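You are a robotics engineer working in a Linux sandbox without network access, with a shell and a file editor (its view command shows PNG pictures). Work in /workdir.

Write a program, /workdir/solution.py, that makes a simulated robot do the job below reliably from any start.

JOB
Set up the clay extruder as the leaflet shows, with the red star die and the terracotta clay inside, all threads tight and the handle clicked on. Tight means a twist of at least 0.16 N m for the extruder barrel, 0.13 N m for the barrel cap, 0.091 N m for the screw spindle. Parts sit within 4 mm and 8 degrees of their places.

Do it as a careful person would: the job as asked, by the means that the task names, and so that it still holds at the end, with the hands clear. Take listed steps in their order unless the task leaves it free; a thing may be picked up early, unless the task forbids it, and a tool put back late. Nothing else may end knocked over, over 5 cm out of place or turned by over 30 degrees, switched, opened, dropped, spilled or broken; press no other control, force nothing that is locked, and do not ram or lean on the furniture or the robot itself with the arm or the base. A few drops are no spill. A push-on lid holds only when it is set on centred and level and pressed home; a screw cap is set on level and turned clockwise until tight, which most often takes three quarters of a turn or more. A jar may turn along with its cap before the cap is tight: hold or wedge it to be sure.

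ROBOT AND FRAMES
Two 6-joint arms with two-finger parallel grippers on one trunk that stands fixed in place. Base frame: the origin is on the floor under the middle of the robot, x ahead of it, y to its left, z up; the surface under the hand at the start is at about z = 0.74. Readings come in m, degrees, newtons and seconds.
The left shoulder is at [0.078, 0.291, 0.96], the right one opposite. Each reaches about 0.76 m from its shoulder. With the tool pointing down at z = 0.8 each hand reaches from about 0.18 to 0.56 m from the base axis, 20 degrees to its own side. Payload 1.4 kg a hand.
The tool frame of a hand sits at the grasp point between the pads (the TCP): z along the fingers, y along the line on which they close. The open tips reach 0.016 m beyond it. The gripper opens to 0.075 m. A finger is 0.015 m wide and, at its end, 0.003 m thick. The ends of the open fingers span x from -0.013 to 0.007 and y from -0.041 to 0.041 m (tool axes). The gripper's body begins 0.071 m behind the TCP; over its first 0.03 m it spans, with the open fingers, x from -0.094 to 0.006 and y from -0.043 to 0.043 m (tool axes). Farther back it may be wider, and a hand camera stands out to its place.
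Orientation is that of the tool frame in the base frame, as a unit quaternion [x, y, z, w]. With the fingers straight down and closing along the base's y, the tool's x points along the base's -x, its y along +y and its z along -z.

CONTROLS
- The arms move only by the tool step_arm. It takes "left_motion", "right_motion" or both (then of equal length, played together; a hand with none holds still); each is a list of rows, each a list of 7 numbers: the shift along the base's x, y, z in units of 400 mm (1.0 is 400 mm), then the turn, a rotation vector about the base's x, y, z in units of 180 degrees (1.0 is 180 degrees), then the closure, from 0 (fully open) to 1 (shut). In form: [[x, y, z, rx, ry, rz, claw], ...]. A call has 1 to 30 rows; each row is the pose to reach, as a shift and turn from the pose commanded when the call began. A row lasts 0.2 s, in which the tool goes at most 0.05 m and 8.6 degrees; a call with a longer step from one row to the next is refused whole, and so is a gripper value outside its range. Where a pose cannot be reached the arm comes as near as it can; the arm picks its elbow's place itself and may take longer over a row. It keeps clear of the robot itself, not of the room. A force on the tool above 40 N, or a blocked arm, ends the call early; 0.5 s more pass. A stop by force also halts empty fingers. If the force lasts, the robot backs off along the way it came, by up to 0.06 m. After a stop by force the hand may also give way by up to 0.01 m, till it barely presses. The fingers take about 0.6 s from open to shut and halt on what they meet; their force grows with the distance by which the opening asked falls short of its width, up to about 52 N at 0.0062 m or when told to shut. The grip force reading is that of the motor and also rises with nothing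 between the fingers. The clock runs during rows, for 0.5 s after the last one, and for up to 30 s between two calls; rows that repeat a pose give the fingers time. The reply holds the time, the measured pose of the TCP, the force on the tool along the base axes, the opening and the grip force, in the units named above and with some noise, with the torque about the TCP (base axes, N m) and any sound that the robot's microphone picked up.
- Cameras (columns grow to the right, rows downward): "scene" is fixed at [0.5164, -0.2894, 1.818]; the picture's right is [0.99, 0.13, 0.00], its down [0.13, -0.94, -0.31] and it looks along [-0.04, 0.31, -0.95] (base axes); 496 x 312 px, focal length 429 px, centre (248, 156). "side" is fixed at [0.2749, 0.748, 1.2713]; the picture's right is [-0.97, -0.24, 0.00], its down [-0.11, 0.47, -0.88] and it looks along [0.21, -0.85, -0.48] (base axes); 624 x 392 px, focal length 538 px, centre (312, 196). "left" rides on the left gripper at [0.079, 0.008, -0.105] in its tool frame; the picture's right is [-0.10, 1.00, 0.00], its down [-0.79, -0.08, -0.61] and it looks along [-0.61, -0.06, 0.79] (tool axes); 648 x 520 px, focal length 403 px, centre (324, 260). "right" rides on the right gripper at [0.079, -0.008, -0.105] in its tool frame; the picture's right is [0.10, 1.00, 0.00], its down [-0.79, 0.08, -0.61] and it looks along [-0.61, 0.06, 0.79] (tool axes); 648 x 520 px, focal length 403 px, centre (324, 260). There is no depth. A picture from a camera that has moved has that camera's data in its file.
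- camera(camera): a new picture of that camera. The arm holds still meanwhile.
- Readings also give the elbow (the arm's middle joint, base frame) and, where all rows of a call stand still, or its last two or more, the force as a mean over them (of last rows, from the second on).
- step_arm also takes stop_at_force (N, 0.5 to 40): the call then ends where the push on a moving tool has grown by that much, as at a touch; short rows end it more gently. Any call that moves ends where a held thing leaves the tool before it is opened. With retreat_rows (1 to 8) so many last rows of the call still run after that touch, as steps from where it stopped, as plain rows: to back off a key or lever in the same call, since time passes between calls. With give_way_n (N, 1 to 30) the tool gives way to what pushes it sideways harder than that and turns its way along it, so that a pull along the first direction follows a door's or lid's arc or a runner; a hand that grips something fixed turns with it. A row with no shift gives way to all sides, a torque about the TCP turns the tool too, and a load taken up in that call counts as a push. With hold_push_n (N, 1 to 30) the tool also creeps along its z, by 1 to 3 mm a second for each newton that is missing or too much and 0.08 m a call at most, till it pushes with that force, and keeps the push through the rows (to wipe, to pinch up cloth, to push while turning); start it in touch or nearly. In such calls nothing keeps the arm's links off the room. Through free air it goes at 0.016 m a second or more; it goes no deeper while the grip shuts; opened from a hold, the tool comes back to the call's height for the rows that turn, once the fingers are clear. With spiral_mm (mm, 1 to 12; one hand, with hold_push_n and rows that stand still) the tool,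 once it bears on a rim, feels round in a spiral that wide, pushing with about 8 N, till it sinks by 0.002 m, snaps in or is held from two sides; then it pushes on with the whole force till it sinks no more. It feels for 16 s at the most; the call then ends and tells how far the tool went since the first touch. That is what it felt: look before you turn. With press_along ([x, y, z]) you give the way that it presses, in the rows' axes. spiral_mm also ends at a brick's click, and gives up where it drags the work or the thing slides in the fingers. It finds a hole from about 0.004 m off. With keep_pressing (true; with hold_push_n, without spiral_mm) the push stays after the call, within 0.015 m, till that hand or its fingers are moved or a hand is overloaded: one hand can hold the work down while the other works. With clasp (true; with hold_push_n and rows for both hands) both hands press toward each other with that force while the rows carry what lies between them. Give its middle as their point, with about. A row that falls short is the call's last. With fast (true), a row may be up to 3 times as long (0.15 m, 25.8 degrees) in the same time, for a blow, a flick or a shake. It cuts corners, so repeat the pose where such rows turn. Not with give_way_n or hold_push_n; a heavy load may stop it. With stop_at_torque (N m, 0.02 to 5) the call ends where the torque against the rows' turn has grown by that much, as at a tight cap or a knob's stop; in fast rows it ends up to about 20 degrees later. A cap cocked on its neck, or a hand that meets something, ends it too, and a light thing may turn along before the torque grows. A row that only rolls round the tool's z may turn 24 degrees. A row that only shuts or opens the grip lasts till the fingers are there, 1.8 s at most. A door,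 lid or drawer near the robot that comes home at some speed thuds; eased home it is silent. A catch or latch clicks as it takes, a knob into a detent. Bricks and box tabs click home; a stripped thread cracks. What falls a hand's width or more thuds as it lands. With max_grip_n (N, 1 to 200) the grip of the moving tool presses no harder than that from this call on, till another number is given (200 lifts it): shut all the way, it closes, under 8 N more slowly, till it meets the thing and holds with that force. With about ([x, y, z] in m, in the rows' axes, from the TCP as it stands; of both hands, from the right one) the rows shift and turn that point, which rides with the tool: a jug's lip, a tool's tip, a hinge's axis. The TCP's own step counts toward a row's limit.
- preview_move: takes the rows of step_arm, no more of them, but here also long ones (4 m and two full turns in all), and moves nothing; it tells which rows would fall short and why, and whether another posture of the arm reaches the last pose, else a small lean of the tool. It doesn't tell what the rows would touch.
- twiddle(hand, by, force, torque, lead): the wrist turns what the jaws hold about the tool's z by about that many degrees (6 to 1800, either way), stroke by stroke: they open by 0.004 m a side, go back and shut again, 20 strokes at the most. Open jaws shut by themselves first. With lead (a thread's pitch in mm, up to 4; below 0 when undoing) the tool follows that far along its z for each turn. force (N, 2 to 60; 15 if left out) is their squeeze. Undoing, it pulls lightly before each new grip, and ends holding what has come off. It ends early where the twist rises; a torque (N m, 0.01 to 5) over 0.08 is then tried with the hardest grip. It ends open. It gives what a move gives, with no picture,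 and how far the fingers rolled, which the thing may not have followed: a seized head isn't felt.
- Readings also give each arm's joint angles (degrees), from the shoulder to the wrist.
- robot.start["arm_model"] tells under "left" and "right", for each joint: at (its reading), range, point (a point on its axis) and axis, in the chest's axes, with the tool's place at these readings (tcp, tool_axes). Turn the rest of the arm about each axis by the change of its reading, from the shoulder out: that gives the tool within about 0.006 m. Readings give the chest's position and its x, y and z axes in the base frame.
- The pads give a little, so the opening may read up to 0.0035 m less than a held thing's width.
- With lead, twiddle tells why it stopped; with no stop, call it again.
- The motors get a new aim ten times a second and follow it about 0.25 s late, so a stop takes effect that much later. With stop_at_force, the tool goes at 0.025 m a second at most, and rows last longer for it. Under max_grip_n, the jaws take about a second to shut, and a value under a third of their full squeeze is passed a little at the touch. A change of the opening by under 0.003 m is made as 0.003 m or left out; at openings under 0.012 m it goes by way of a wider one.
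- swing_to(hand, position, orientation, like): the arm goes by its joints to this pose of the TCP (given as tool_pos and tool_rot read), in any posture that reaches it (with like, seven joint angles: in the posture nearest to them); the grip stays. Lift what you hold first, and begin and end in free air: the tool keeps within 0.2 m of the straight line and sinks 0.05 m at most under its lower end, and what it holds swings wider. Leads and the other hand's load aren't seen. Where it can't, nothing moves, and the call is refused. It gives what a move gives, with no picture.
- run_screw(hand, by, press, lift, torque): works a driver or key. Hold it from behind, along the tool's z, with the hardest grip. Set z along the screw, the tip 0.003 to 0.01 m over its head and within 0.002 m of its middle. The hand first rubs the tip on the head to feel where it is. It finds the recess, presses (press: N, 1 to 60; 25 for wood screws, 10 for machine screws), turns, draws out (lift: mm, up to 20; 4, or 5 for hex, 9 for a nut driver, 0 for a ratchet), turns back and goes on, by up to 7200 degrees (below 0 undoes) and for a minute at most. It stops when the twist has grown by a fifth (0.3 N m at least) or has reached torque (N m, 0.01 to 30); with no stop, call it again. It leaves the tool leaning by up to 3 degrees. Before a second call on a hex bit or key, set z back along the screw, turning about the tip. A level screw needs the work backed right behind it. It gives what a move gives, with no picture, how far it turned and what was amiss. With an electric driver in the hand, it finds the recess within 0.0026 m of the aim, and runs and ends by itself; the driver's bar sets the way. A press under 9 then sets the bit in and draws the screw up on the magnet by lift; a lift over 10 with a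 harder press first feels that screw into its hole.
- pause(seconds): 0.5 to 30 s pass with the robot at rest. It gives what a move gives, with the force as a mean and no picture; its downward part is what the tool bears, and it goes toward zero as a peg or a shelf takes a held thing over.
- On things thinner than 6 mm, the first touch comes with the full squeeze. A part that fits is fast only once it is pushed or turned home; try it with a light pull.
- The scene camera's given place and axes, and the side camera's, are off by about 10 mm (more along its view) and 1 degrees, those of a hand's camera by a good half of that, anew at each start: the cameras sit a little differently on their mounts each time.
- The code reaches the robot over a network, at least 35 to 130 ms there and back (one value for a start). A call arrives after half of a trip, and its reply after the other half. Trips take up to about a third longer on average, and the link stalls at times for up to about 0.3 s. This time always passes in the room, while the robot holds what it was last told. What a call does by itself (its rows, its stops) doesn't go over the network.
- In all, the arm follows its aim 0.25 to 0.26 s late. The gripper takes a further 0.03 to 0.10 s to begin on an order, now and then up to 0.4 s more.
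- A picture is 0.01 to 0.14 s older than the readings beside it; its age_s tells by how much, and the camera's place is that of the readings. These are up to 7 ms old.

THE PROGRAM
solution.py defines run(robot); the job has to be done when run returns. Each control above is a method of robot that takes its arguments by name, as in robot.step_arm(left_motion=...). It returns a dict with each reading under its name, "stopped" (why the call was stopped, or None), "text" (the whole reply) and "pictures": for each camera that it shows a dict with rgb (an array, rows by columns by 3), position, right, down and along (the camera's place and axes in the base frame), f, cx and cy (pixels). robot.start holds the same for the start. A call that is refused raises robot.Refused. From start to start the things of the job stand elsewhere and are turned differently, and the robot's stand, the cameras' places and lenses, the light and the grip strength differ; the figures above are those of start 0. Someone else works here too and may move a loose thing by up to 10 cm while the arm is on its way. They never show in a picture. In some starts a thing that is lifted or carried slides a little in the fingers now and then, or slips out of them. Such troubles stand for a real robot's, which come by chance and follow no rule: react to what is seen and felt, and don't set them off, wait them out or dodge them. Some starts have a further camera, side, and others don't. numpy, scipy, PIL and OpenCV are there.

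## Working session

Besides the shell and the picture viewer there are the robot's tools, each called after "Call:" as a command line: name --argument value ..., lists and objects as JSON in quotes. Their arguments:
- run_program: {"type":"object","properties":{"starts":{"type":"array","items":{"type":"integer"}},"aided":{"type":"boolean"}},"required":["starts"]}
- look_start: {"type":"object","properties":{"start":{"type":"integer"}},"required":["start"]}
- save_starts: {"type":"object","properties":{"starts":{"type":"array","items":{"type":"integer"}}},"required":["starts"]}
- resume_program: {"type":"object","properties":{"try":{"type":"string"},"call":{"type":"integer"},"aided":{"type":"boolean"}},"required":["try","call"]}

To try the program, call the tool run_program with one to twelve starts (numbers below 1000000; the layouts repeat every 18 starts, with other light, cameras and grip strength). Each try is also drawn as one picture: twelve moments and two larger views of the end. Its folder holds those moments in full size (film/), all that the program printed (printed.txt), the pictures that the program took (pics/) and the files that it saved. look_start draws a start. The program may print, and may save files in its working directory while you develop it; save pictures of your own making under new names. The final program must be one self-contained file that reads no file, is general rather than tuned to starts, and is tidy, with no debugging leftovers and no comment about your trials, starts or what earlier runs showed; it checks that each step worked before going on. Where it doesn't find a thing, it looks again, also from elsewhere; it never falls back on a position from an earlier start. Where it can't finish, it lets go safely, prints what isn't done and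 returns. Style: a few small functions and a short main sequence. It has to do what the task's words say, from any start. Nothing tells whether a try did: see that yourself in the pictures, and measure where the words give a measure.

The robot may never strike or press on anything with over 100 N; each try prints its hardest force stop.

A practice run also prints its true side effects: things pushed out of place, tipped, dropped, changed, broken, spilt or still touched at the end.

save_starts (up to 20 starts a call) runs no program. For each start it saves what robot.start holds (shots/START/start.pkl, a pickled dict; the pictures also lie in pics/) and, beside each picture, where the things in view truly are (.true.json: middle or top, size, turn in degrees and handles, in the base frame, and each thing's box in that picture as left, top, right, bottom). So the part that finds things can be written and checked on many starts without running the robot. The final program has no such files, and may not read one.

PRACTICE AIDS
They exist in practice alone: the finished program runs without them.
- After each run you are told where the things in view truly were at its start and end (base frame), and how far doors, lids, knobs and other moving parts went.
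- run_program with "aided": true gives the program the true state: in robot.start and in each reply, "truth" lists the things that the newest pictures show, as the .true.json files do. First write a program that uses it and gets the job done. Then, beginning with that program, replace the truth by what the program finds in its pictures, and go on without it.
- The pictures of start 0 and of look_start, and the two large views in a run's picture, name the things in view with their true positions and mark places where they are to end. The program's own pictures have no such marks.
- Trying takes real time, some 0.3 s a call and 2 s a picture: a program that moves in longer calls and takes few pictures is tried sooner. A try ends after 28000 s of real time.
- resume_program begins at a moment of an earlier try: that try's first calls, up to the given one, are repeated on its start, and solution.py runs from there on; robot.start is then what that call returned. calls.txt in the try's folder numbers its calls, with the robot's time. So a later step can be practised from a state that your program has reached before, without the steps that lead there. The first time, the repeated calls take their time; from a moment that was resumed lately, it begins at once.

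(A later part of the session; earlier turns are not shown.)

```bash
cd /workdir; cat src/j_building.py src/x_dev.py e5.py m6.py build.py
```

```text
# ---------------------------------------------------------------- building

PUSH = 8.0   # N; bearing down keeps the loose stand from turning along


def watch(cell, height, poses):
    """Takes the right camera to where it sees the tower from the side, clear of these left tool poses."""
    left, right, target = cell.left, cell.right, cell.axis + (0, 0, height)
    busy = Room([np.vstack([hand_balls(p, left.gap), arm_balls(left, left.joints_for(p))])[:, :3] for p in poses])
    room, options = cell.room(right), []
    for yaw, pitch, distance in itertools.product((0, 15, 30, 45), (0, 10, 20, 30, 40), (300, 350, 400, 450, 520)):
        pose = right.eye_on(target, right.bearing(target) + yaw, pitch, distance)
        if right.slack(pose) > 5 and pose[2, 3] > TABLE + 90 and room.clearance(hand_balls(pose, right.gap)) > 25:
            sight = target - apply(pose, right.mount[:3, 3])
            apart = math.degrees(math.atan2(sight[1], sight[0])) - left.bearing(target)
            balls = np.vstack([hand_balls(pose, right.gap), arm_balls(right, right.joints_for(pose))])
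            mark = busy.clearance(balls, 120) / 10 - abs(apart - 85) / 20 - abs(pitch - 10) / 10 - distance / 100
            options.append((mark, pose))
    travel(right, max(options, key=lambda option: option[0])[1], room)


def two_views(cell, part):
    """Pictures of the tower from both hands, and the tower moved to where they show it."""
    left, tower = cell.left, cell.tower
    views = left.look(), cell.right.look()
    views[1].screens.append(Fingers(left.pose, left.gap))
    views[1].turn_onto(tower, 24)
    for view in views:
        view.screens += [part, tower]
    return views


def gauge(cell, part):
    """Measures how the held part and the tower stand to each other."""
    left, tower = cell.left, cell.tower
    part.pose = left.pose @ part.held
    h0, t0 = part.held, tower.pose  # LOG
    views = two_views(cell, part)
    if track([(views[0], part)], lambda x: None, [1], reaches=(1.5,))[0] < 0.45:
        find_in_hand(left, part, views[0])
    arrange = nudging((part, left.pose @ frame(*part.pinch)), (tower, tower.pose), (views[1], cell.on_axis(cell.top)))
    shares = track([(view, body) for view in views for body in (part, tower)], arrange,
                   [1.5, 0.7, 1.5, 1, 3, 1, 2, 2, 2, 0, 0, 1, 3, 3, 3, 0.4, 0.4, 0.4], reaches=(6, 4, 3, 2, 1.5, 1))
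    part.held = inv(left.pose) @ part.pose
    LOG('gauge', np.round(shares, 2), 'held', change(h0, part.held).round(1), 'tower', change(t0, tower.pose)[[0, 1, 2, 5]].round(1), 'rel', REL(cell, part))
    TLOG(cell, part)


def measure(cell, part, height):
    """The shift and turn of the released part from the tower's foot."""
    tower = cell.tower
    t0 = tower.pose  # LOG
    part.pose = cell.on_axis(height)
    views = two_views(cell, part)
    move = nudging((tower, tower.pose), (views[1], cell.on_axis(cell.top)))

    def arrange(x):
        move(x[:12])
        part.pose = cell.on_axis(height) @ frame(*x[12:])
    shares = track([(view, body) for view in views for body in (part, tower)], arrange,
                   [2, 2, 2, 0, 0, 1, 3, 3, 3, 0.4, 0.4, 0.4, 1, 1, 2, 1.5, 1.5, 0], reaches=(6, 4, 3, 2, 1.5, 1))
    LOG('measure', np.round(shares, 2), 'tower', change(t0, tower.pose)[[0, 1, 2, 5]].round(1), 'part', change(cell.on_axis(0), part.pose).round(1))
    TLOG(cell, part)
    return change(cell.on_axis(0), part.pose)


def over(cell, part, height, yaw):
    """The tool pose, at that yaw, that holds the part upright on the tower's axis."""
    return cell.on_axis(height, yaw - heading(inv(part.held))) @ inv(part.held)


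def held_height(cell, part):
    return (cell.left.pose @ part.held)[2, 3] - cell.axis[2]


def set_on(cell, part, yaws):
    """Brings the held part over the tower, centres it and lowers it until it has gone in."""
    left, yaw = cell.left, yaws[1]
    travel(left, over(cell, part, part.entry + 22, yaw), cell.room(left, part), part)
    part.pose = left.pose @ part.held
    watch(cell, part.entry + 10, [over(cell, part, part.entry, turn) for turn in yaws])
    gauge(cell, part)
    for _ in range(4):
        left.move(over(cell, part, part.entry + 8, yaw))
        gauge(cell, part)
        left.settle(over(cell, part, part.entry, yaw), part.held[:3, 3], 0.8, 6)
        LOG('  settled', REL(cell, part))
        left.sink(held_height(cell, part) - max(part.landing - 2, part.entry - 7), free=False)
        LOG('  sunk', REL(cell, part), left.reply['left_force'])
        left.move(over(cell, part, part.landing, yaw), pace=4, free=False, push=2)
        LOG('  landed', REL(cell, part), left.reply['left_force'])
        gauge(cell, part)
        if held_height(cell, part) < (part.entry + part.landing) / 2 + 0.5:
            return
    raise Setback(f"the {part.name} does not go in")


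def arc(cell, hand, height, start, end):
    """The joint angles that take a grasp round the tower's axis."""
    yaws = np.linspace(start, end, 2 + int(abs(end - start) / 7.5))[1:]
    return [cell.left.joints_for(cell.on_axis(height, yaw) @ hand) for yaw in yaws]


def stroke(cell, part, hand, height, yaws, idle):
    """Takes a new grip and turns the part clockwise; gives the angle, or None if it is tight."""
    left, (low, yaw) = cell.left, yaws
    left.play(arc(cell, hand, height, heading(left.pose), yaw), gap=opening(part) + 5)
    left.settle(cell.on_axis(height, yaw) @ hand, part.pinch, 2, tries=3)
    SLOG(cell, part, '  back', hand, height)
    twist, gap = 1, 0
    while twist > 0.07 and yaw > low + 8:
        yaw -= 4
        left.play(arc(cell, hand, height, yaw, yaw), free=False, gap=gap, push=PUSH, max_grip_n=200)
        SLOG(cell, part, '  probe', hand, height)
        idle += [left.reply["left_moment"][2]] * (gap == 0)
        twist, gap = left.reply["left_moment"][2] - np.median(idle), None
        if twist > part.thread[2]:
            return None
    done = left.follow(arc(cell, hand, height, yaw, low), free=False, push=PUSH, stop_at_torque=part.thread[2] * 0.6)
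    SLOG(cell, part, 'stroke', hand, height)
    angle = yaws[1] - heading(left.pose)
    if not done:
        left.grip(opening(part) + 5)
        left.rest_here()
    return angle


def screw_down(cell, part, yaws):
    """Turns the part, which the left hand has just set on, until it is tight."""
    left, height = cell.left, held_height(cell, part)
    left.play(arc(cell, inv(cell.on_axis(0)) @ over(cell, part, 0, 0), height, *yaws[::-1]), free=False, push=3)
    LOG('first', REL(cell, part), left.reply['left_force'], left.reply['left_moment'])
    left.grip(opening(part) + 5)
    part.held, hand = None, part.grasp(*part.thread[:2])
    height = measure(cell, part, height)[2]
    yaws = turning_range(left, cell.axis, hand, (part.seat, part.landing), 100)
    left.move(cell.on_axis(height, np.clip(heading(left.pose), *yaws)) @ hand)
    idle = [0.15]
    for count in range(1, 60):
        SAVE(cell, f'{part.name}{count}')
        angle = stroke(cell, part, hand, height, yaws, idle)
        if angle is None:
            return height
        height -= angle / 360 * 2
        if count % 4 == 0:
            left.grip(opening(part) + 5)
            height = measure(cell, part, height)[2]
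    raise Setback(f"the {part.name} does not get tight")


# dev harness
import pickle, traceback, time
np.set_printoptions(precision=2, suppress=True, linewidth=200)
LINES = []
def LOG(*a):
    LINES.append(f"[{REC.n if REC else 0}] " + ' '.join(str(x) for x in a))
    if LOUD: print(LINES[-1])
REC = None; LOUD = False
class Rec:
    def __init__(s, robot):
        s.r = robot; s.start = robot.start; s.Refused = robot.Refused; s.log = [('start', {}, s.strip(robot.start))]; s.n = 0
        s.truth = {t['name']: t for t in robot.start.get('truth') or []}
    def strip(s, r):
        r = dict(r)
        if r.get('pictures'): r['pictures'] = {k: dict({a: b for a, b in p.items() if a != 'rgb'}, **({'png': p['png'] if 'png' in p else cv2.imencode('.png', p['rgb'])[1]} if RESUME else {})) for k, p in r['pictures'].items()}
        return r
    def __getattr__(s, name):
        def call(**k):
            s.n += 1
            t0 = time.time()
            try: r = getattr(s.r, name)(**k); r['real'] = (t0, time.time())
            except s.Refused as e:
                s.log.append((name, k, dict(refused=str(e)))); raise
            s.log.append((name, k, s.strip(r))); s.truth.update({t['name']: t for t in r.get('truth') or []}); return r
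        return call
RESUME = None
class Hybrid:
    """replays an earlier try's replies up to a call, then goes on live"""
    def __init__(s, robot, name, until):
        import glob
        s.r, s.until, s.i, s.Refused = robot, until, 0, robot.Refused
        s.d = sorted(glob.glob(f'/workdir/runs/{name}*'))[-1]; s.log = pickle.load(open(s.d + '/log.pkl', 'rb')); s.start = s.get(0)
    def get(s, i):
        r = dict(s.log[i][2])
        if 'refused' in r: raise s.Refused(r['refused'])
        if r.get('pictures'): r['pictures'] = {c: dict(p, rgb=cv2.imdecode(p['png'], 1)) if 'png' in p else old_picture(s.d, s.log, i, c) for c, p in r['pictures'].items()}
        return r
    def __getattr__(s, name):
        def call(**k):
            s.i += 1
            if s.i > s.until: return getattr(s.r, name)(**k)
            assert s.log[s.i][0] == name, f'diverged at {s.i}'
            return s.get(s.i)
        return call
def old_picture(d, log, i, cam):
    import glob, os
    num = lambda f: int(os.path.basename(f).split('_')[0])
    f = f'{d}/pics/000_{cam}.png' if i == 0 else sorted((f for f in glob.glob(d + '/pics/*.png') if num(f) > 0), key=num)[sum(1 for l in log[1:i] if l[2].get('pictures'))]
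    return dict(log[i][2]['pictures'][cam], rgb=cv2.imread(f)[..., ::-1].copy())
def run(robot):
    global REC
    if RESUME and type(robot).__name__ != 'Replay': robot = Hybrid(robot, *RESUME)
    REC = Rec(robot)
    try: main(REC)
    except Exception: print(traceback.format_exc()[-700:]); LOG(traceback.format_exc())
    finally:
        if type(robot).__name__ != 'Replay':
            pickle.dump(REC.log, open('log.pkl', 'wb')); open('lines.txt', 'w').write('\n'.join(LINES) + '\n')
def TRUTH(name):
    return REC.truth.get(name)
NAMES=dict(die='star die',barrel='extruder barrel',clay='terracotta clay roll',piston='brass piston',cap='barrel cap',spindle='screw spindle',handle='tee handle')
def centre(name): return np.array(TRUTH(name)['centre'])*1000
def true_pose(part):
    t=TRUTH(NAMES[part.name])
    tilt={'barrel':frame(ry=95),'spindle':frame(ry=-90)}.get(part.name,np.eye(4)) if t['tilt']>45 else np.eye(4)
    return frame(*centre(t['name']))@frame(rz=t['yaw'])@tilt@frame(z=-part.height/2)
def TLOG(cell,part):
    t=TRUTH(NAMES[part.name]); st=TRUTH('extruder stand')
    if not t or not st: return
    d=centre(t['name'])-centre('extruder stand')+(2.5,0,33-part.height/2)
    if norm(d[:2])<30: LOG('   TRUTH',part.name,d.round(1),t['yaw'],t['tilt'],'stand',centre('extruder stand')[:2],st['yaw'])
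    else: LOG('   TRUTH',part.name,centre(t['name']),t['yaw'],t['tilt'],'model',part.middle.round(1))
def REL(cell,part):
    p=cell.left.pose@part.held; return np.r_[change(cell.tower.pose,p)[:3],p[:2,2]*57.3,heading(cell.left.pose)].round(1)
def SLOG(cell,part,tag,g,z):
    L=cell.left; r=L.reply; h=heading(L.pose); t=TRUTH(NAMES[part.name]); st=TRUTH('extruder stand')
    LOG(tag,'t',r['t'],round(h,1),change(cell.on_axis(z,h)@g,L.pose)[:3].round(1),'gap',round(L.gap,1),'F',r['left_force'],'Mz',r['left_moment'][2],'STOP'*bool(r['stopped']),*(('z',round(t['centre'][2]*1000-740-part.height/2,1),t['yaw'],t['tilt'],'stand',centre('extruder stand')[:2],st['yaw']) if t and st else ()))
def SAVE(cell,tag):
    S=dict(arms=[{k:v for k,v in a.__dict__.items() if k not in('robot',)} for a in (cell.left,cell.right)],parts=[(p.pose,p.held) for p in cell.parts],built={p.name:p.seat for p in cell.built},tower=cell.tower.pose,clutter=cell.clutter,truth=REC.truth,n=REC.n)
    pickle.dump(S,open(f'ck_{tag}.pkl','wb')); LOG('CHECKPOINT',tag,REC.n)
def restore(robot,f):
    S=pickle.load(open(f,'rb')); cell=Cell.__new__(Cell); cell.robot=robot; arms=[]
    for d in S['arms']:
        a=Arm.__new__(Arm); a.load=np.zeros(6); a.reply=robot.start; a.__dict__.update(d); a.robot=robot; arms.append(a)
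    cell.left,cell.right=arms; cell.tower=Body(STAND,S['tower']); cell.parts=kit(); cell.built=[]; cell.top=65.9; cell.clutter=S['clutter']
    for p,(pose,held) in zip(cell.parts,S['parts']):
        p.pose,p.held=pose,held
        if p.name in S['built']: cell.add(p,S['built'][p.name])
    REC.truth=dict(S['truth'],**REC.truth)
    return cell
def confirm(view,part):
    p0=part.pose; shift,merit=view.slide(part,40); mid=part.middle
    depth=apply(inv(view.pose),mid)[2]; ray=view.pose[:3,:3]@np.r_[(view.pixels(mid)+shift-view.centre)/view.focus,1]
    part.pose=frame(*(view.pose[:3,3]+ray*(mid[2]-view.pose[2,3])/ray[2]-mid))@p0
    share=track([(view,part)],nudging((part,frame(*part.middle))),[5,5,2,.01,.01,8],reaches=(8,5,3,2,1.5,1))[0]
    LOG('confirm',round(share,2),shift,round(merit,2)); return share>.4
def build_in(cell,part):
    L=cell.left; pitch=fetch(cell,part)
    yaws=turning_range(L,cell.axis,part.grasp(pitch),(part.landing-5,part.entry+25),70 if part.thread else 0)
    SAVE(cell,part.name+'_held'); set_on(cell,part,yaws)
    if part.thread: z=screw_down(cell,part,yaws)
    else:
        z=held_height(cell,part); q=L.joints_for(over(cell,part,z-3,yaws[1]))
        for F in range(4,40,4):
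            L.follow([q],free=False,push=F,max_grip_n=200); LOG('press',F,REL(cell,part),L.reply['left_force'],[l for l in L.reply['text'].split('\n') if 'click' in l or 'sound' in l]); TLOG(cell,part)
            if 'click' in L.reply['text']: break
        z=held_height(cell,part)
    let_go(L,part); cell.add(part,measure(cell,part,z)[2]); SAVE(cell,part.name)
def main(robot):
    cell=restore(robot,'/workdir/runs/022_start8/ck_cap.pkl'); L,R=cell.left,cell.right
    die,barrel,clay,piston,cap,spindle,handle=cell.parts
    build_in(cell,spindle)
    handle.entry=cell.top; handle.landing=cell.top-5; handle.seat=cell.top-12
    build_in(cell,handle)
import glob,sys
src=''.join(open(f).read() for f in sorted(glob.glob('/workdir/src/[a-w]_*.py')))+open('/workdir/src/x_dev.py').read()
for f in sys.argv[1:]: src+='\n'+open(f).read()
compile(src,'solution.py','exec'); open('/workdir/solution.py','w').write(src)
```

```bash
cd /workdir; cat dev.py; cat sim.py; cat t_plan.py; cat m4.py m5.py | head -80; ls runs shots; cat lg.sh
```

```text
"""dev loader: execs the source modules into this namespace"""
import glob,pickle,sys,os
for _f in sorted(glob.glob('/workdir/src/[a-w]_*.py')): exec(compile(open(_f).read(),_f,'exec'))
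from zoom import zoom
from mont import mont
np.set_printoptions(precision=2,suppress=True,linewidth=200)
class Fake:
    def __init__(s,start): s.start=start
def start(n): return pickle.load(open(f'/workdir/shots/{n}/start.pkl','rb'))
def overlay(v,bodies,k=3,pad=25,reach=1):
    pts=[];allp=[]
    for b in bodies:
        e=v.edges(b,reach); u=v.pixels(e[0],b.pose); ok=(abs(v.misses(b,e))<1)&(e[3]>.2)
        pts+=[(u[ok],(255,255,0)),(u[~ok],(255,0,0))]; allp.append(u)
    u=np.vstack(allp)
    if not len(u): u=np.array([[200,200],[300,300.]])
    return zoom(v.rgb,(*(u.min(0)-pad),*(u.max(0)+pad)),k,pts,flip=v.arm is not None)
exec(compile(open('/workdir/src/x_dev.py').read(),'x_dev','exec')); LOUD=True
from PIL import Image
def rundir(n): return sorted(glob.glob(f'/workdir/runs/{n}*'))[-1] if not os.path.isdir(str(n)) else n
def load(n):
    d=rundir(n); return d,pickle.load(open(d+'/log.pkl','rb'))
def picture(d,log,i,cam=None):
    P=log[i][2]['pictures']; cam=cam or list(P)[0]
    if 'png' in P[cam]: return dict(P[cam],rgb=cv2.imdecode(P[cam]['png'],1))
    if i==0: f=f'{d}/pics/000_{cam}.png'
    else:
        F=sorted((f for f in glob.glob(d+'/pics/*.png') if int(os.path.basename(f).split('_')[0])>0),key=lambda f:int(os.path.basename(f).split('_')[0]))
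        f=F[-sum(1 for l in log[i:] if l[2].get('pictures'))]; assert f.endswith(cam+'.png')
    return dict(P[cam],rgb=np.array(Image.open(f).convert('RGB')))
class Done(BaseException): pass
class Replay:
    replay=True
    class Refused(Exception): pass
    def __init__(s,n,until=10**9):
        s.d,s.log=load(n); s.i=0; s.until=until; s.start=s.get(0)
    def get(s,i):
        r=dict(s.log[i][2])
        if 'refused' in r: raise s.Refused(r['refused'])
        if r.get('pictures'): r['pictures']={c:picture(s.d,s.log,i,c) for c in r['pictures']}
        return r
    def __getattr__(s,name):
        def call(**k):
            s.i+=1
            if s.i>=len(s.log) or s.i>s.until: raise Done('end')
            if s.log[s.i][0]!=name: raise Done(f'diverged at {s.i}: {name} vs {s.log[s.i][0]}')
            return s.get(s.i)
        return call
"""crude stand-in robot for catching program errors: python3 sim.py layout [files]"""
import sys,pickle,json,glob,os,numpy as np,cv2,time
G={'__name__':'sol'}; exec(compile(open(os.environ.get('SOL','/workdir/solution.py')).read(),'solution.py','exec'),G); globals().update({k:v for k,v in G.items() if not k.startswith('__')})
NAMES=dict(die='star die',barrel='extruder barrel',clay='terracotta clay roll',piston='brass piston',cap='barrel cap',spindle='screw spindle',handle='tee handle')
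STANDS={**{k:(510,50) for k in(0,4,16)},1:(560,50),7:(560,50),2:(510,250),15:(510,250),**{k:(510,150) for k in(3,10,11,12,13,14)},5:(460,300),8:(460,300),6:(510,100),17:(510,100),9:(560,100)}
COL=dict(die=(130,30,25),barrel=(120,122,118),clay=(150,70,35),piston=(120,95,35),cap=(45,45,42),spindle=(125,125,120),handle=(190,145,30))
ARMS={}; _i=Arm.__init__
def init(s,robot,side): _i(s,robot,side); ARMS[side]=s
Arm.__init__=init
class Sim:
    class Refused(Exception): pass
    def __init__(s,n):
        st=pickle.load(open(f'/workdir/shots/{n}/start.pkl','rb')); s.T={}; s.st=st; s.t=0; s.calls=0; s.pics=0
        for f in glob.glob(f'/workdir/shots/{n}/pics/*.true.json'): s.T.update({t['name']:t for t in json.load(open(f))['things']})
        s.stand=Body(STAND,frame(*STANDS[n%18],TABLE)); s.parts=kit(); s.turn={}
        for p in s.parts:
            t=s.T[NAMES[p.name]]; p.pose=frame(*np.array(t['centre'])*1000,rz=t['yaw'])@{'barrel':frame(ry=95),'spindle':frame(ry=-90)}.get(p.name,np.eye(4))@frame(z=-p.height/2)
        s.other=[(Body([box(-np.array(t['size'])*500,np.array(t['size'])*500)],frame(*np.array(t['centre'])*1000,rz=t['yaw'])),(170,130,85) if 'block' in k else (30,60,130)) for k,t in s.T.items() if k not in NAMES.values() and 'extruder' not in k]
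        s.q={a:np.delete(st[a+'_joint angles'],2) for a in('left','right')}; s.sg=dict(left=1,right=-1)
        s.cmd={a:links(s.sg[a],s.q[a])[-1] for a in s.q}; s.gap=dict(left=75,right=75); s.held={}; s.mz=0
        s.mount={a:inv(s.cmd[a])@camera_pose(st['pictures'][a]) for a in s.q}
        s.start=dict(s.reply(),pictures={c:s.shot(c) for c in st['pictures']})
    def tool(s,a): return links(s.sg[a],s.q[a])[-1]
    def truth(s):
        T=dict(s.T)
        for p in s.parts:
            up=p.pose[2,2]>.7; v=p.pose[:3,0] if up else p.pose[:3,2]*(1 if p.name=='barrel' else -1)
            T[NAMES[p.name]]=dict(name=NAMES[p.name],centre=list(p.middle/1000),yaw=round(math.degrees(math.atan2(v[1],v[0]))),tilt=0 if up else 90,size=s.T[NAMES[p.name]]['size'])
        T['extruder stand']=dict(name='extruder stand',centre=list((s.stand.pose[:3,3]+(2.5,0,33))/1000),yaw=-90,tilt=0,size=[.13,.105,.066]); return list(T.values())
    def reply(s,text='',stopped=None):
        r=dict(t=round(s.t,1),text=text,stopped=stopped,truth=s.truth())
        for a in s.q:
            P=s.tool(a); r.update({a+'_tool_pos':list(P[:3,3]/1000),a+'_tool_rot':list(Rotation.from_matrix(P[:3,:3]).as_quat()),a+'_force':[0,0,0],a+'_moment':[0,0,s.mz],a+'_finger_gap':s.gap[a]/1000,a+'_gripper_force':0,a+'_joint angles':list(np.insert(s.q[a],2,0))})
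        return r
    def shot(s,c):
        p=dict(s.st['pictures'][c]); h,w=p['rgb'].shape[:2]; P=s.tool(c)@s.mount[c] if c in s.q else camera_pose(p)
        im=np.zeros((h*2,w*2,3),np.uint8); im[:]=(62,92,72); I=inv(P); S=[]
        bodies=[(s.stand,(150,145,125))]+[(q,COL[q.name]) for q in s.parts]+s.other+[(Fingers(s.tool(a),s.gap[a]),(30,28,25)) for a in s.q]
        for b,col in bodies:
            for k,so in enumerate(b.solids):
                v=apply(I@b.pose,so.corners)
                if v[:,2].min()>10: S.append((np.linalg.norm(v.mean(0)),v,np.array(col)*(1-.13*(k%3))))
        for _,v,col in sorted(S,key=lambda x:-x[0]):
            u=((v[:,:2]/v[:,2:]*p['f']+(p['cx'],p['cy']))*2-.5)*16
            cv2.fillConvexPoly(im,cv2.convexHull(np.clip(u,-1e6,1e6).astype(np.int32)),col.tolist(),cv2.LINE_8,4)
        p.update(rgb=cv2.resize(im,(w,h),interpolation=cv2.INTER_AREA),position=list(P[:3,3]/1000),right=list(P[:3,0]),down=list(P[:3,1]),along=list(P[:3,2])); return p
    def camera(s,camera): s.pics+=1; return dict(pictures={camera:s.shot(camera)},truth=s.truth())
    def pause(s,seconds): s.t+=seconds; return s.reply()
    def swing_to(s,hand,**k): s.cmd[hand]=s.tool(hand); return s.reply()
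    def step_arm(s,left_motion=None,right_motion=None,**o):
        a='left' if left_motion else 'right'; rows=left_motion or right_motion; c0=s.cmd[a]; last=np.zeros(6); s.calls+=1; text=''
        assert 0<len(rows)<=30; json.dumps([rows,o]); s.t+=.6+.2*len(rows); load=ARMS[a].load if a in ARMS else 0; q0=s.q[a]; h0=heading(s.tool(a))
        for row in rows:
            d=np.array(row[:6])*[400,400,400,180,180,180]
            if norm((d-last)[:3])>50 or norm(change(frame(*last),frame(*d))[3:])>8.6 or not 0<=row[6]<=1: raise s.Refused('step')
            last=d; s.cmd[a]=changed(c0,d); q=angles(s.sg[a],s.cmd[a]); gap=75*(1-row[6])
            if a in s.held and gap>s.gap[a]+1:
                p,_=s.held.pop(a); s.t+=.5
                if norm(p.pose[:2,3]-s.stand.pose[:2,3])<8:
                    p.pose=frame(*s.stand.pose[:3,3]+(0,0,max(p.seat,p.landing-s.turn.get(p.name,0)/180) if p.thread else p.seat),rz=heading(p.pose))
                else: p.pose=raised(p.pose,TABLE-apply(p.pose,np.vstack([x.corners for x in p.solids]))[:,2].min())
            if a not in s.held:
                if gap<1 and s.gap[a]>1:
                    s.t+=1; h0=heading(s.tool(a))
                    for p in s.parts:
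                        if norm(apply(p.pose,p.points)-apply(s.tool(a),(0,0,9)),axis=1).min()<3 and p.name not in('die','clay','piston')[:3*(norm(p.pose[:2,3]-s.stand.pose[:2,3])<8)]: s.held[a]=(p,inv(s.tool(a))@p.pose); gap=p.width-1
                s.gap[a]=gap
            on=a in s.held and np.any(load)
            if not on or row is rows[-1]: s.q[a]=np.clip(s.q[a],q-load-SAG-FRICTION,q-load-SAG+FRICTION)
            if (s.q[a]<JOINT_LOW-3).any() or (s.q[a]>JOINT_HIGH+3).any(): text='out of reach'
            if a in s.held: s.held[a][0].pose=s.tool(a)@s.held[a][1]
        s.mz=0
        if a in s.held and norm(s.held[a][0].pose[:2,3]-s.stand.pose[:2,3])<8 and np.any(load):
            p=s.held[a][0]; s.turn[p.name]=s.turn.get(p.name,0)+h0-heading(s.tool(a)); s.mz=.15+.5*(s.turn[p.name]>180*(p.landing-p.seat))
            if p.name=='handle' and norm(load)>4: text='You hear a click.'
        return s.reply(text)
if __name__=='__main__':
    os.makedirs('/tmp/sim',exist_ok=True); os.chdir('/tmp/sim'); t0=time.time(); r=Sim(int(sys.argv[1])); G['run'](r)
    os.system(f'cp lines.txt lines{sys.argv[1]}.txt')
    print('layout',sys.argv[1],'calls',r.calls,'pics',r.pics,'sim',round(r.t),'real',round(time.time()-t0),[(p.name[:3],*(p.pose[:3,3]-r.stand.pose[:3,3]).round().astype(int).tolist()) for p in r.parts])
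from dev import *
import json,time
exec(open('e2.py').read().split('def setup')[0])
STANDS={**{k:(510,50) for k in(0,4,16)},1:(560,50),7:(560,50),2:(510,250),15:(510,250),**{k:(510,150) for k in(3,10,11,12,13,14)},5:(460,300),8:(460,300),6:(510,100),17:(510,100),9:(560,100)}
def truth_of(n):
    T={}
    for f in glob.glob(f'shots/{n}/pics/*.true.json'):
        for t in json.load(open(f))['things']: T[t['name']]=t
    return T
def fake_cell(n):
    global TRUTH
    T=truth_of(n); TRUTH=T.get
    cell=Cell(Fake(start(n))); cell.tower.pose=frame(*STANDS[n%18],TABLE)
    for a in (cell.left,cell.right):
        a.home=a.joints_for(frame(270,400*a.sign,980)@pointing(10*a.sign,0)); a.joints=a.home
    for p in cell.parts: p.pose=true_pose(p) if NAMES[p.name] in T else None
    cl=[]
    for k,t in T.items():
        if k not in NAMES.values() and k!='extruder stand' and 'leaflet' not in k:
            h=np.array(t['size'])*500; cl.append(apply(frame(*centre(k),rz=t['yaw']),filling([box(-h,h)],6)))
    cell.clutter=np.vstack(cl); return cell
if __name__=='__main__':
  for n in map(int,sys.argv[1:]):
    cell=fake_cell(n); L,R=cell.left,cell.right; out=[]; t0=time.time()
    for part in cell.parts:
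        if part.pose is None: out.append(part.name+'?'); continue
        suits=building_pitches(cell,part); g=building_grasp(cell,part,part.pose,cell.room(L,part),suits)
        s=f"{part.name[:3]} {g.mark:.1f}@{g.pitch}"
        if g.mark<.6:
            m,arm,take,pose=staging(cell,part,suits)
            s+=f" >{m:.1f}"+(f"{arm.side[0]}@{take.pitch}/{take.twist} {apply(pose,(0,0,part.height/2))[:2].round().astype(int)}" if arm else '')
        out.append(s); cell.add(part,part.seat)
    print(n,' | '.join(out),round(time.time()-t0),'s',flush=True)
def slog(cell,part,tag,g,z):
    L=cell.left; r=L.reply; h=heading(L.pose); t=TRUTH(NAMES[part.name]); st=TRUTH('extruder stand')
    LOG(tag,'t',r['t'],round(h,1),change(on_axis(cell,z,h)@g,L.pose)[:3].round(1),'gap',round(L.gap,1),'F',r['left_force'],'Mz',r['left_moment'][2],bool(r['stopped']),'z',round(t['centre'][2]*1000-740-part.height/2,1),t['yaw'],t['tilt'],'stand',centre('extruder stand')[:2],st['yaw'])
def stroke2(cell,part,g,z,force,limit,span=100,press=4):
    L=cell.left; lo,hi=yaws(cell,g,(z,),span)
    L.play(arc(L,cell,g,z,heading(L.pose),hi,8),rest=1,gap=opening(part)+5); slog(cell,part,'  back',g,z)
    L.settle(on_axis(cell,z,hi)@g,part.pinch,2,tries=3)
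    L.follow([L.joints_for(on_axis(cell,z-press,hi-4)@g)],rest=1,free=False,gap=0,max_grip_n=force); slog(cell,part,'  probe',g,z)
    if L.reply['left_moment'][2]>limit: return True,0
    ok=L.follow(arc(L,cell,g,z-press,hi-4,lo,7.5),rest=1,free=False,stop_at_torque=.25); slog(cell,part,'stroke',g,z); h=heading(L.pose)
    if not ok:
        L.grip(opening(part)+5); slog(cell,part,'  open',g,z); L.rest_here(); slog(cell,part,'  rest',g,z)
    return False,hi-h
def screw2(cell,part,c,lo,hi,pitch,hold,count,force,limit):
    L=cell.left; z=rel(cell,part)[2]
    L.follow(arc(L,cell,inv(on_axis(cell,0))@over(cell,part,0,0),z-5,hi,lo),rest=1,free=False); LOG('first',rel(cell,part)); rd(L); tlog(part,cell=cell)
    L.grip(opening(part)+5); z=measure(cell,part,rel(cell,part)[2]); g=part.grasp(pitch,hold)
    L.move(on_axis(cell,z,heading(L.pose))@g)
    for k in range(count):
        save(cell,f'{part.name}{k}')
        tight,turned=stroke2(cell,part,g,z,force,limit); z-=turned/360*2
        if tight: break
        if k%4==3: L.grip(opening(part)+5); z=measure(cell,part,z)
    release(cell,part); cell.add(part,measure(cell,part,z)); save(cell,part.name)
def park(cell):
    R=cell.right; travel(R,R.tool_at(R.home),cell.room(R))
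def press_handle(cell,part):
    L=cell.left; c=fetch(cell,part)
    lo,hi=yaws(cell,part.grasp(c[1],c[2]),(part.seat,part.entry+25),0)
    present(cell,part,hi,lo); save(cell,'handle_over'); lower(cell,part,hi,part.seat); gauge(cell,part)
    z=rel(cell,part)[2]
    for d in range(6,50,4):
        L.follow([L.joints_for(over(cell,part,z-d,hi))],rest=1,free=False); LOG('press',d,rel(cell,part)); rd(L); tlog(part,cell=cell)
        if 'click' in L.reply['text'] or L.reply['left_force'][2]>33: break
    L.move(over(cell,part,rel(cell,part)[2],hi),free=False); release(cell,part); measure(cell,part,part.seat)
def main(robot):
    cell=restore(robot,'/workdir/runs/019_start8/ck_piston.pkl'); L,R=cell.left,cell.right
    die,barrel,clay,piston,cap,spindle,handle=cell.parts
    park(cell)
    screw2(cell,cap,*install(cell,cap,138,70),40,12,24,45,.4); park(cell)
    spindle.entry=cell.top
    screw2(cell,spindle,*install(cell,spindle,spindle.entry-15,70),45,59,50,30,.36); park(cell)
    handle.entry=cell.top; handle.seat=cell.top-12
    press_handle(cell,handle)
def park(cell):
    R=cell.right; travel(R,R.tool_at(R.home),cell.room(R))
def main(robot):
    cell=restore(robot,'/workdir/runs/019_start8/ck_piston.pkl'); L,R=cell.left,cell.right
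    for a in (L,R): a.load=np.zeros(6)
    L.reply=robot.pause(seconds=.5); L.take(L.reply)
    LOG('before',L.joints,L.aim,L.leads); L.rest_here(); LOG('after',L.joints,L.aim,L.reply['t']); L.leads=np.array([SAG+FRICTION,SAG-FRICTION])
    park(cell)
    for (x,y),yaw,pitch in (((370,170),-20,40),((370,170),20,40)):
        goal=frame(x,y,TABLE+15)@pointing(yaw,pitch)
        travel(L,raised(goal,40),cell.room(L)); L.grip(0,20); L.move(raised(goal,8)); L.move(raised(goal,-3),free=False)
        q=L.stance.copy(); p0=L.pose
        for F in (0,5,10,15,20,25,20,10,0):
            r=L.send([q+L.leads.mean(0)+F*L.give(q)]*4,[L.claw]*4); L.take(r)
            LOG('K',F,'lag',L.aim-L.joints,'moved',change(p0,L.pose).round(1),'F',r['left_force'],'M',r['left_moment'],'q',L.joints)
            if r['stopped']: L.aim=L.joints; break
        L.move(raised(goal,40))
runs:
002_start0
003_start0
004_start0
004_start2
004_start9
005_start9
006_start9
007_start4
007_start6
008_start4
008_start6
009_start8
010_start1
010_start8
011_start8
012_start1
013_start8
014_start8
015_start8
016_start8
017_start8
018_start8
019_start26
019_start8
020_start8
021_start8
022_start8
023_start8

shots:
0
1
10
11
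12
13
14
15
16
17
18
19
2
20
21
22
23
24
25
27
28
29
3
30
31
32
33
34
35
4
44
5
6
7
8
9
#!/bin/bash
# lg.sh run [from-call] : log without the joint chatter
d=$(ls -d /workdir/runs/$1* | tail -1)
awk -v n=${2:-0} '{k=$1; gsub(/[\[\]]/,"",k); if (k ~ /^[0-9]+$/) c=k+0; if (c>=n) print}' $d/lines.txt | grep -v -E "${3:- missed |clutter|stand view}" | sed -E 's/np\.float64//g; s/  +/ /g; s/\[ /[/g' | cut -c1-${W:-230}
```

View /workdir/start0/pics/000_scene.png

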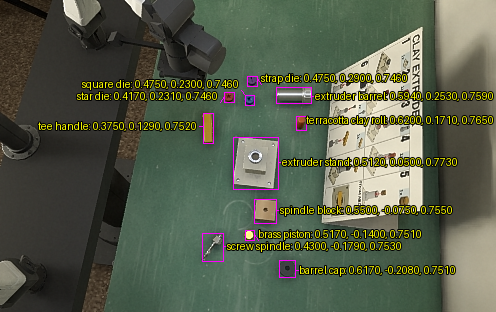

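View /workdir/start0/pics/000_left.png

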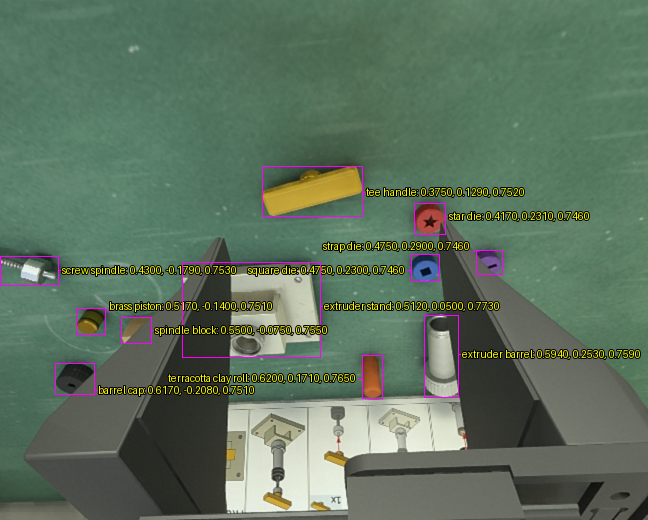

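```bash
cd /workdir; ls runs/023_start8 runs/023_start8/film; ./lg.sh 023 0 ' missed |settle|  back|  probe|stroke' | tail -60; ls v pics
```

```text
runs/023_start8:
calls.txt
ck_handle.pkl
ck_handle_held.pkl
ck_spindle.pkl
ck_spindle1.pkl
ck_spindle10.pkl
ck_spindle11.pkl
ck_spindle12.pkl
ck_spindle13.pkl
ck_spindle14.pkl
ck_spindle15.pkl
ck_spindle16.pkl
ck_spindle2.pkl
ck_spindle3.pkl
ck_spindle4.pkl
ck_spindle5.pkl
ck_spindle6.pkl
ck_spindle7.pkl
ck_spindle8.pkl
ck_spindle9.pkl
ck_spindle_held.pkl
film
film.png
lines.txt
log.pkl
pics
printed.txt
solution.py

runs/023_start8/film:
00_589s.png
01_621s.png
02_694s.png
03_736s.png
04_775s.png
05_817s.png
06_909s.png
07_957s.png
08_1008s.png
09_1062s.png
10_1177s.png
11_1234s.png
[93] CHECKPOINT spindle4 93
[99] measure [0.8 0.99 0.87 0.86] tower [2.9 -1.5 -1.1 0.9] part [0.1 0.2 156.5 1.3 0.1 0. ]
[99] TRUTH spindle [-0.5 0. 156.5] 121.0 0 stand [460. 303.] -88.0
[99] CHECKPOINT spindle5 99
[104] CHECKPOINT spindle6 104
[109] CHECKPOINT spindle7 109
[115] CHECKPOINT spindle8 115
[123] measure [0.8 1. 0.8 0.88] tower [0.1 -0.6 -0.1 -0.2] part [0.1 0.4 154. 2. 0.4 0. ]
[123] TRUTH spindle [-0.5 0. 153.5] -174.0 0 stand [460. 303.] -88.0
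[123] CHECKPOINT spindle9 123
[129] CHECKPOINT spindle10 129
[132] CHECKPOINT spindle11 132
[137] CHECKPOINT spindle12 137
[143] measure [0.79 1. 0.88 0.87] tower [0. 0.3 0. 0.2] part [-0. 0.4 150.9 1.4 0.2 -0. ]
[143] TRUTH spindle [0.5 0. 150.5] 172.0 0 stand [460. 303.] -88.0
[143] CHECKPOINT spindle13 143
[146] CHECKPOINT spindle14 146
[149] CHECKPOINT spindle15 149
[154] CHECKPOINT spindle16 154
[161] measure [0.89 1. 0.89 0.81] tower [-0.2 3.6 -0.7 -0.2] part [-0.1 0.1 148.4 0. 0.3 -0. ]
[161] TRUTH spindle [0.5 0. 148.5] -123.0 0 stand [460. 303.] -88.0
[161] CHECKPOINT spindle 161
[161] PICK handle left 0.98 30 0 t 1161.1
[164] confirm 0.85 [-4 18] 0.35
[164] pregrasp [4.8 -5.1 5.3 0. 0. 0.5]
[170] miss [0.5 -0.2 1.7 0.3 -0.1 -1.1]
[173] in hand 0.96 1 [0.4 0.3 1.9 0.6 0.2 -0.2] gap 21.8
[173] TRUTH handle [619. 102. 808.] 151.0 1 model [623.1 95.6 811.8]
[173] CHECKPOINT handle_held 173
[177] in hand 0.97 1 [-0.2 -0.6 0.7 0.1 0.1 -0.1] gap 21.8
[177] gauge [0.97 0.83 0.87 0.96] held [-0.5 -0.8 1.2 0.5 -0.1 -0.4] tower [0.6 -0.6 -0.4 0.3] rel [2.2 -0.1 256.3 -1.8 0.5 1.2]
[177] TRUTH handle [3.5 0. 256. ] -179.0 2 stand [460. 303.] -88.0
[180] gauge [0.94 0.97 0.88 0.97] held [-0. 0.1 0.2 0.3 -0.2 -0.1] tower [-0.1 -1.1 -0.1 0.5] rel [-1.8 0.6 231. 0.6 0.1 0.8]
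[180] TRUTH handle [-0.5 1. 231. ] -179.0 0 stand [460. 303.] -88.0
[188] sunk [0.8 0.8 223.9 1.1 0. 0. ] [-4.7, 0.1, 1.6]
[189] landed [-1.5 -0.5 219.5 0.5 0.1 1. ] [8.4, 1.8, 3.2]
[191] in hand 0.97 1 [-0.1 -0.2 -0.7 -0.2 0.1 0.1] gap 21.8
[191] gauge [0.98 0.93 0.93 0.94] held [-0.4 -0.3 -0.3 -0.1 -0.1 0. ] tower [0.1 -0.3 0.7 0.4] rel [-1.4 -0.5 219.2 0.4 -0. 1. ]
[191] TRUTH handle [-0.5 0. 220. ] -179.0 1 stand [460. 303.] -88.0
[192] press 4 [-0.9 0.5 216.9 -0.3 0.2 1. ] [5.0, -1.1, 5.5] []
[192] TRUTH handle [-0.5 0. 218. ] -179.0 1 stand [460. 303.] -88.0
[193] press 8 [-0.9 -1.3 214. 0.2 0.1 0.9] [-7.8, 1.3, 5.6] []
[193] TRUTH handle [0.5 -1. 217. ] -179.0 1 stand [460. 303.] -88.0
[194] press 12 [-0.3 1.9 213.3 0.4 -0.1 1.3] [-7.2, -1.3, 11.4] []
[194] TRUTH handle [0.5 0. 217. ] -179.0 1 stand [460. 303.] -88.0
[195] press 16 [-1. -2.4 214.4 0.2 0.4 0.6] [2.9, 0.4, 13.7] []
[195] TRUTH handle [0.5 0. 217. ] -179.0 1 stand [460. 303.] -88.0
[196] press 20 [-1.2 1.9 207.9 1. -0.1 1.2] [-7.5, 0.1, 17.5] []
[196] TRUTH handle [0.5 0. 216. ] -179.0 1 stand [460. 303.] -88.0
[197] press 24 [-1.7 -2.3 211.7 0.4 0.2 0.8] [-0.7, 2.3, 18.9] []
[197] TRUTH handle [0.5 0. 216. ] -179.0 1 stand [460. 303.] -88.0
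[198] press 28 [-3.1 1.1 209.1 0.6 0. 1.1] [-2.0, 0.8, 21.6] []
[198] TRUTH handle [0.5 0. 216. ] -179.0 1 stand [460. 303.] -88.0
[199] press 32 [-3.8 -1. 202.1 1.6 -0.1 0.8] [-8.3, 1.5, 27.1] []
[199] TRUTH handle [0.5 0. 216. ] -179.0 1 stand [460. 303.] -88.0
[200] press 36 [-4.6 0.3 203.2 1.4 -0. 1.1] [-0.8, 0.7, 27.8] []
[200] TRUTH handle [0.5 0. 216. ] -179.0 1 stand [460. 303.] -88.0
[204] measure [0.41 0.28 0.81 0.89] tower [-5.2 1.6 -2. 0. ] part [-0.8 -0.4 214.5 -0.7 -1. -0. ]
[204] TRUTH handle [0.5 0. 216. ] -179.0 0 stand [460. 303.] -88.0
[204] CHECKPOINT handle 204
pics:

v:
a.png
b.png
c.png
```

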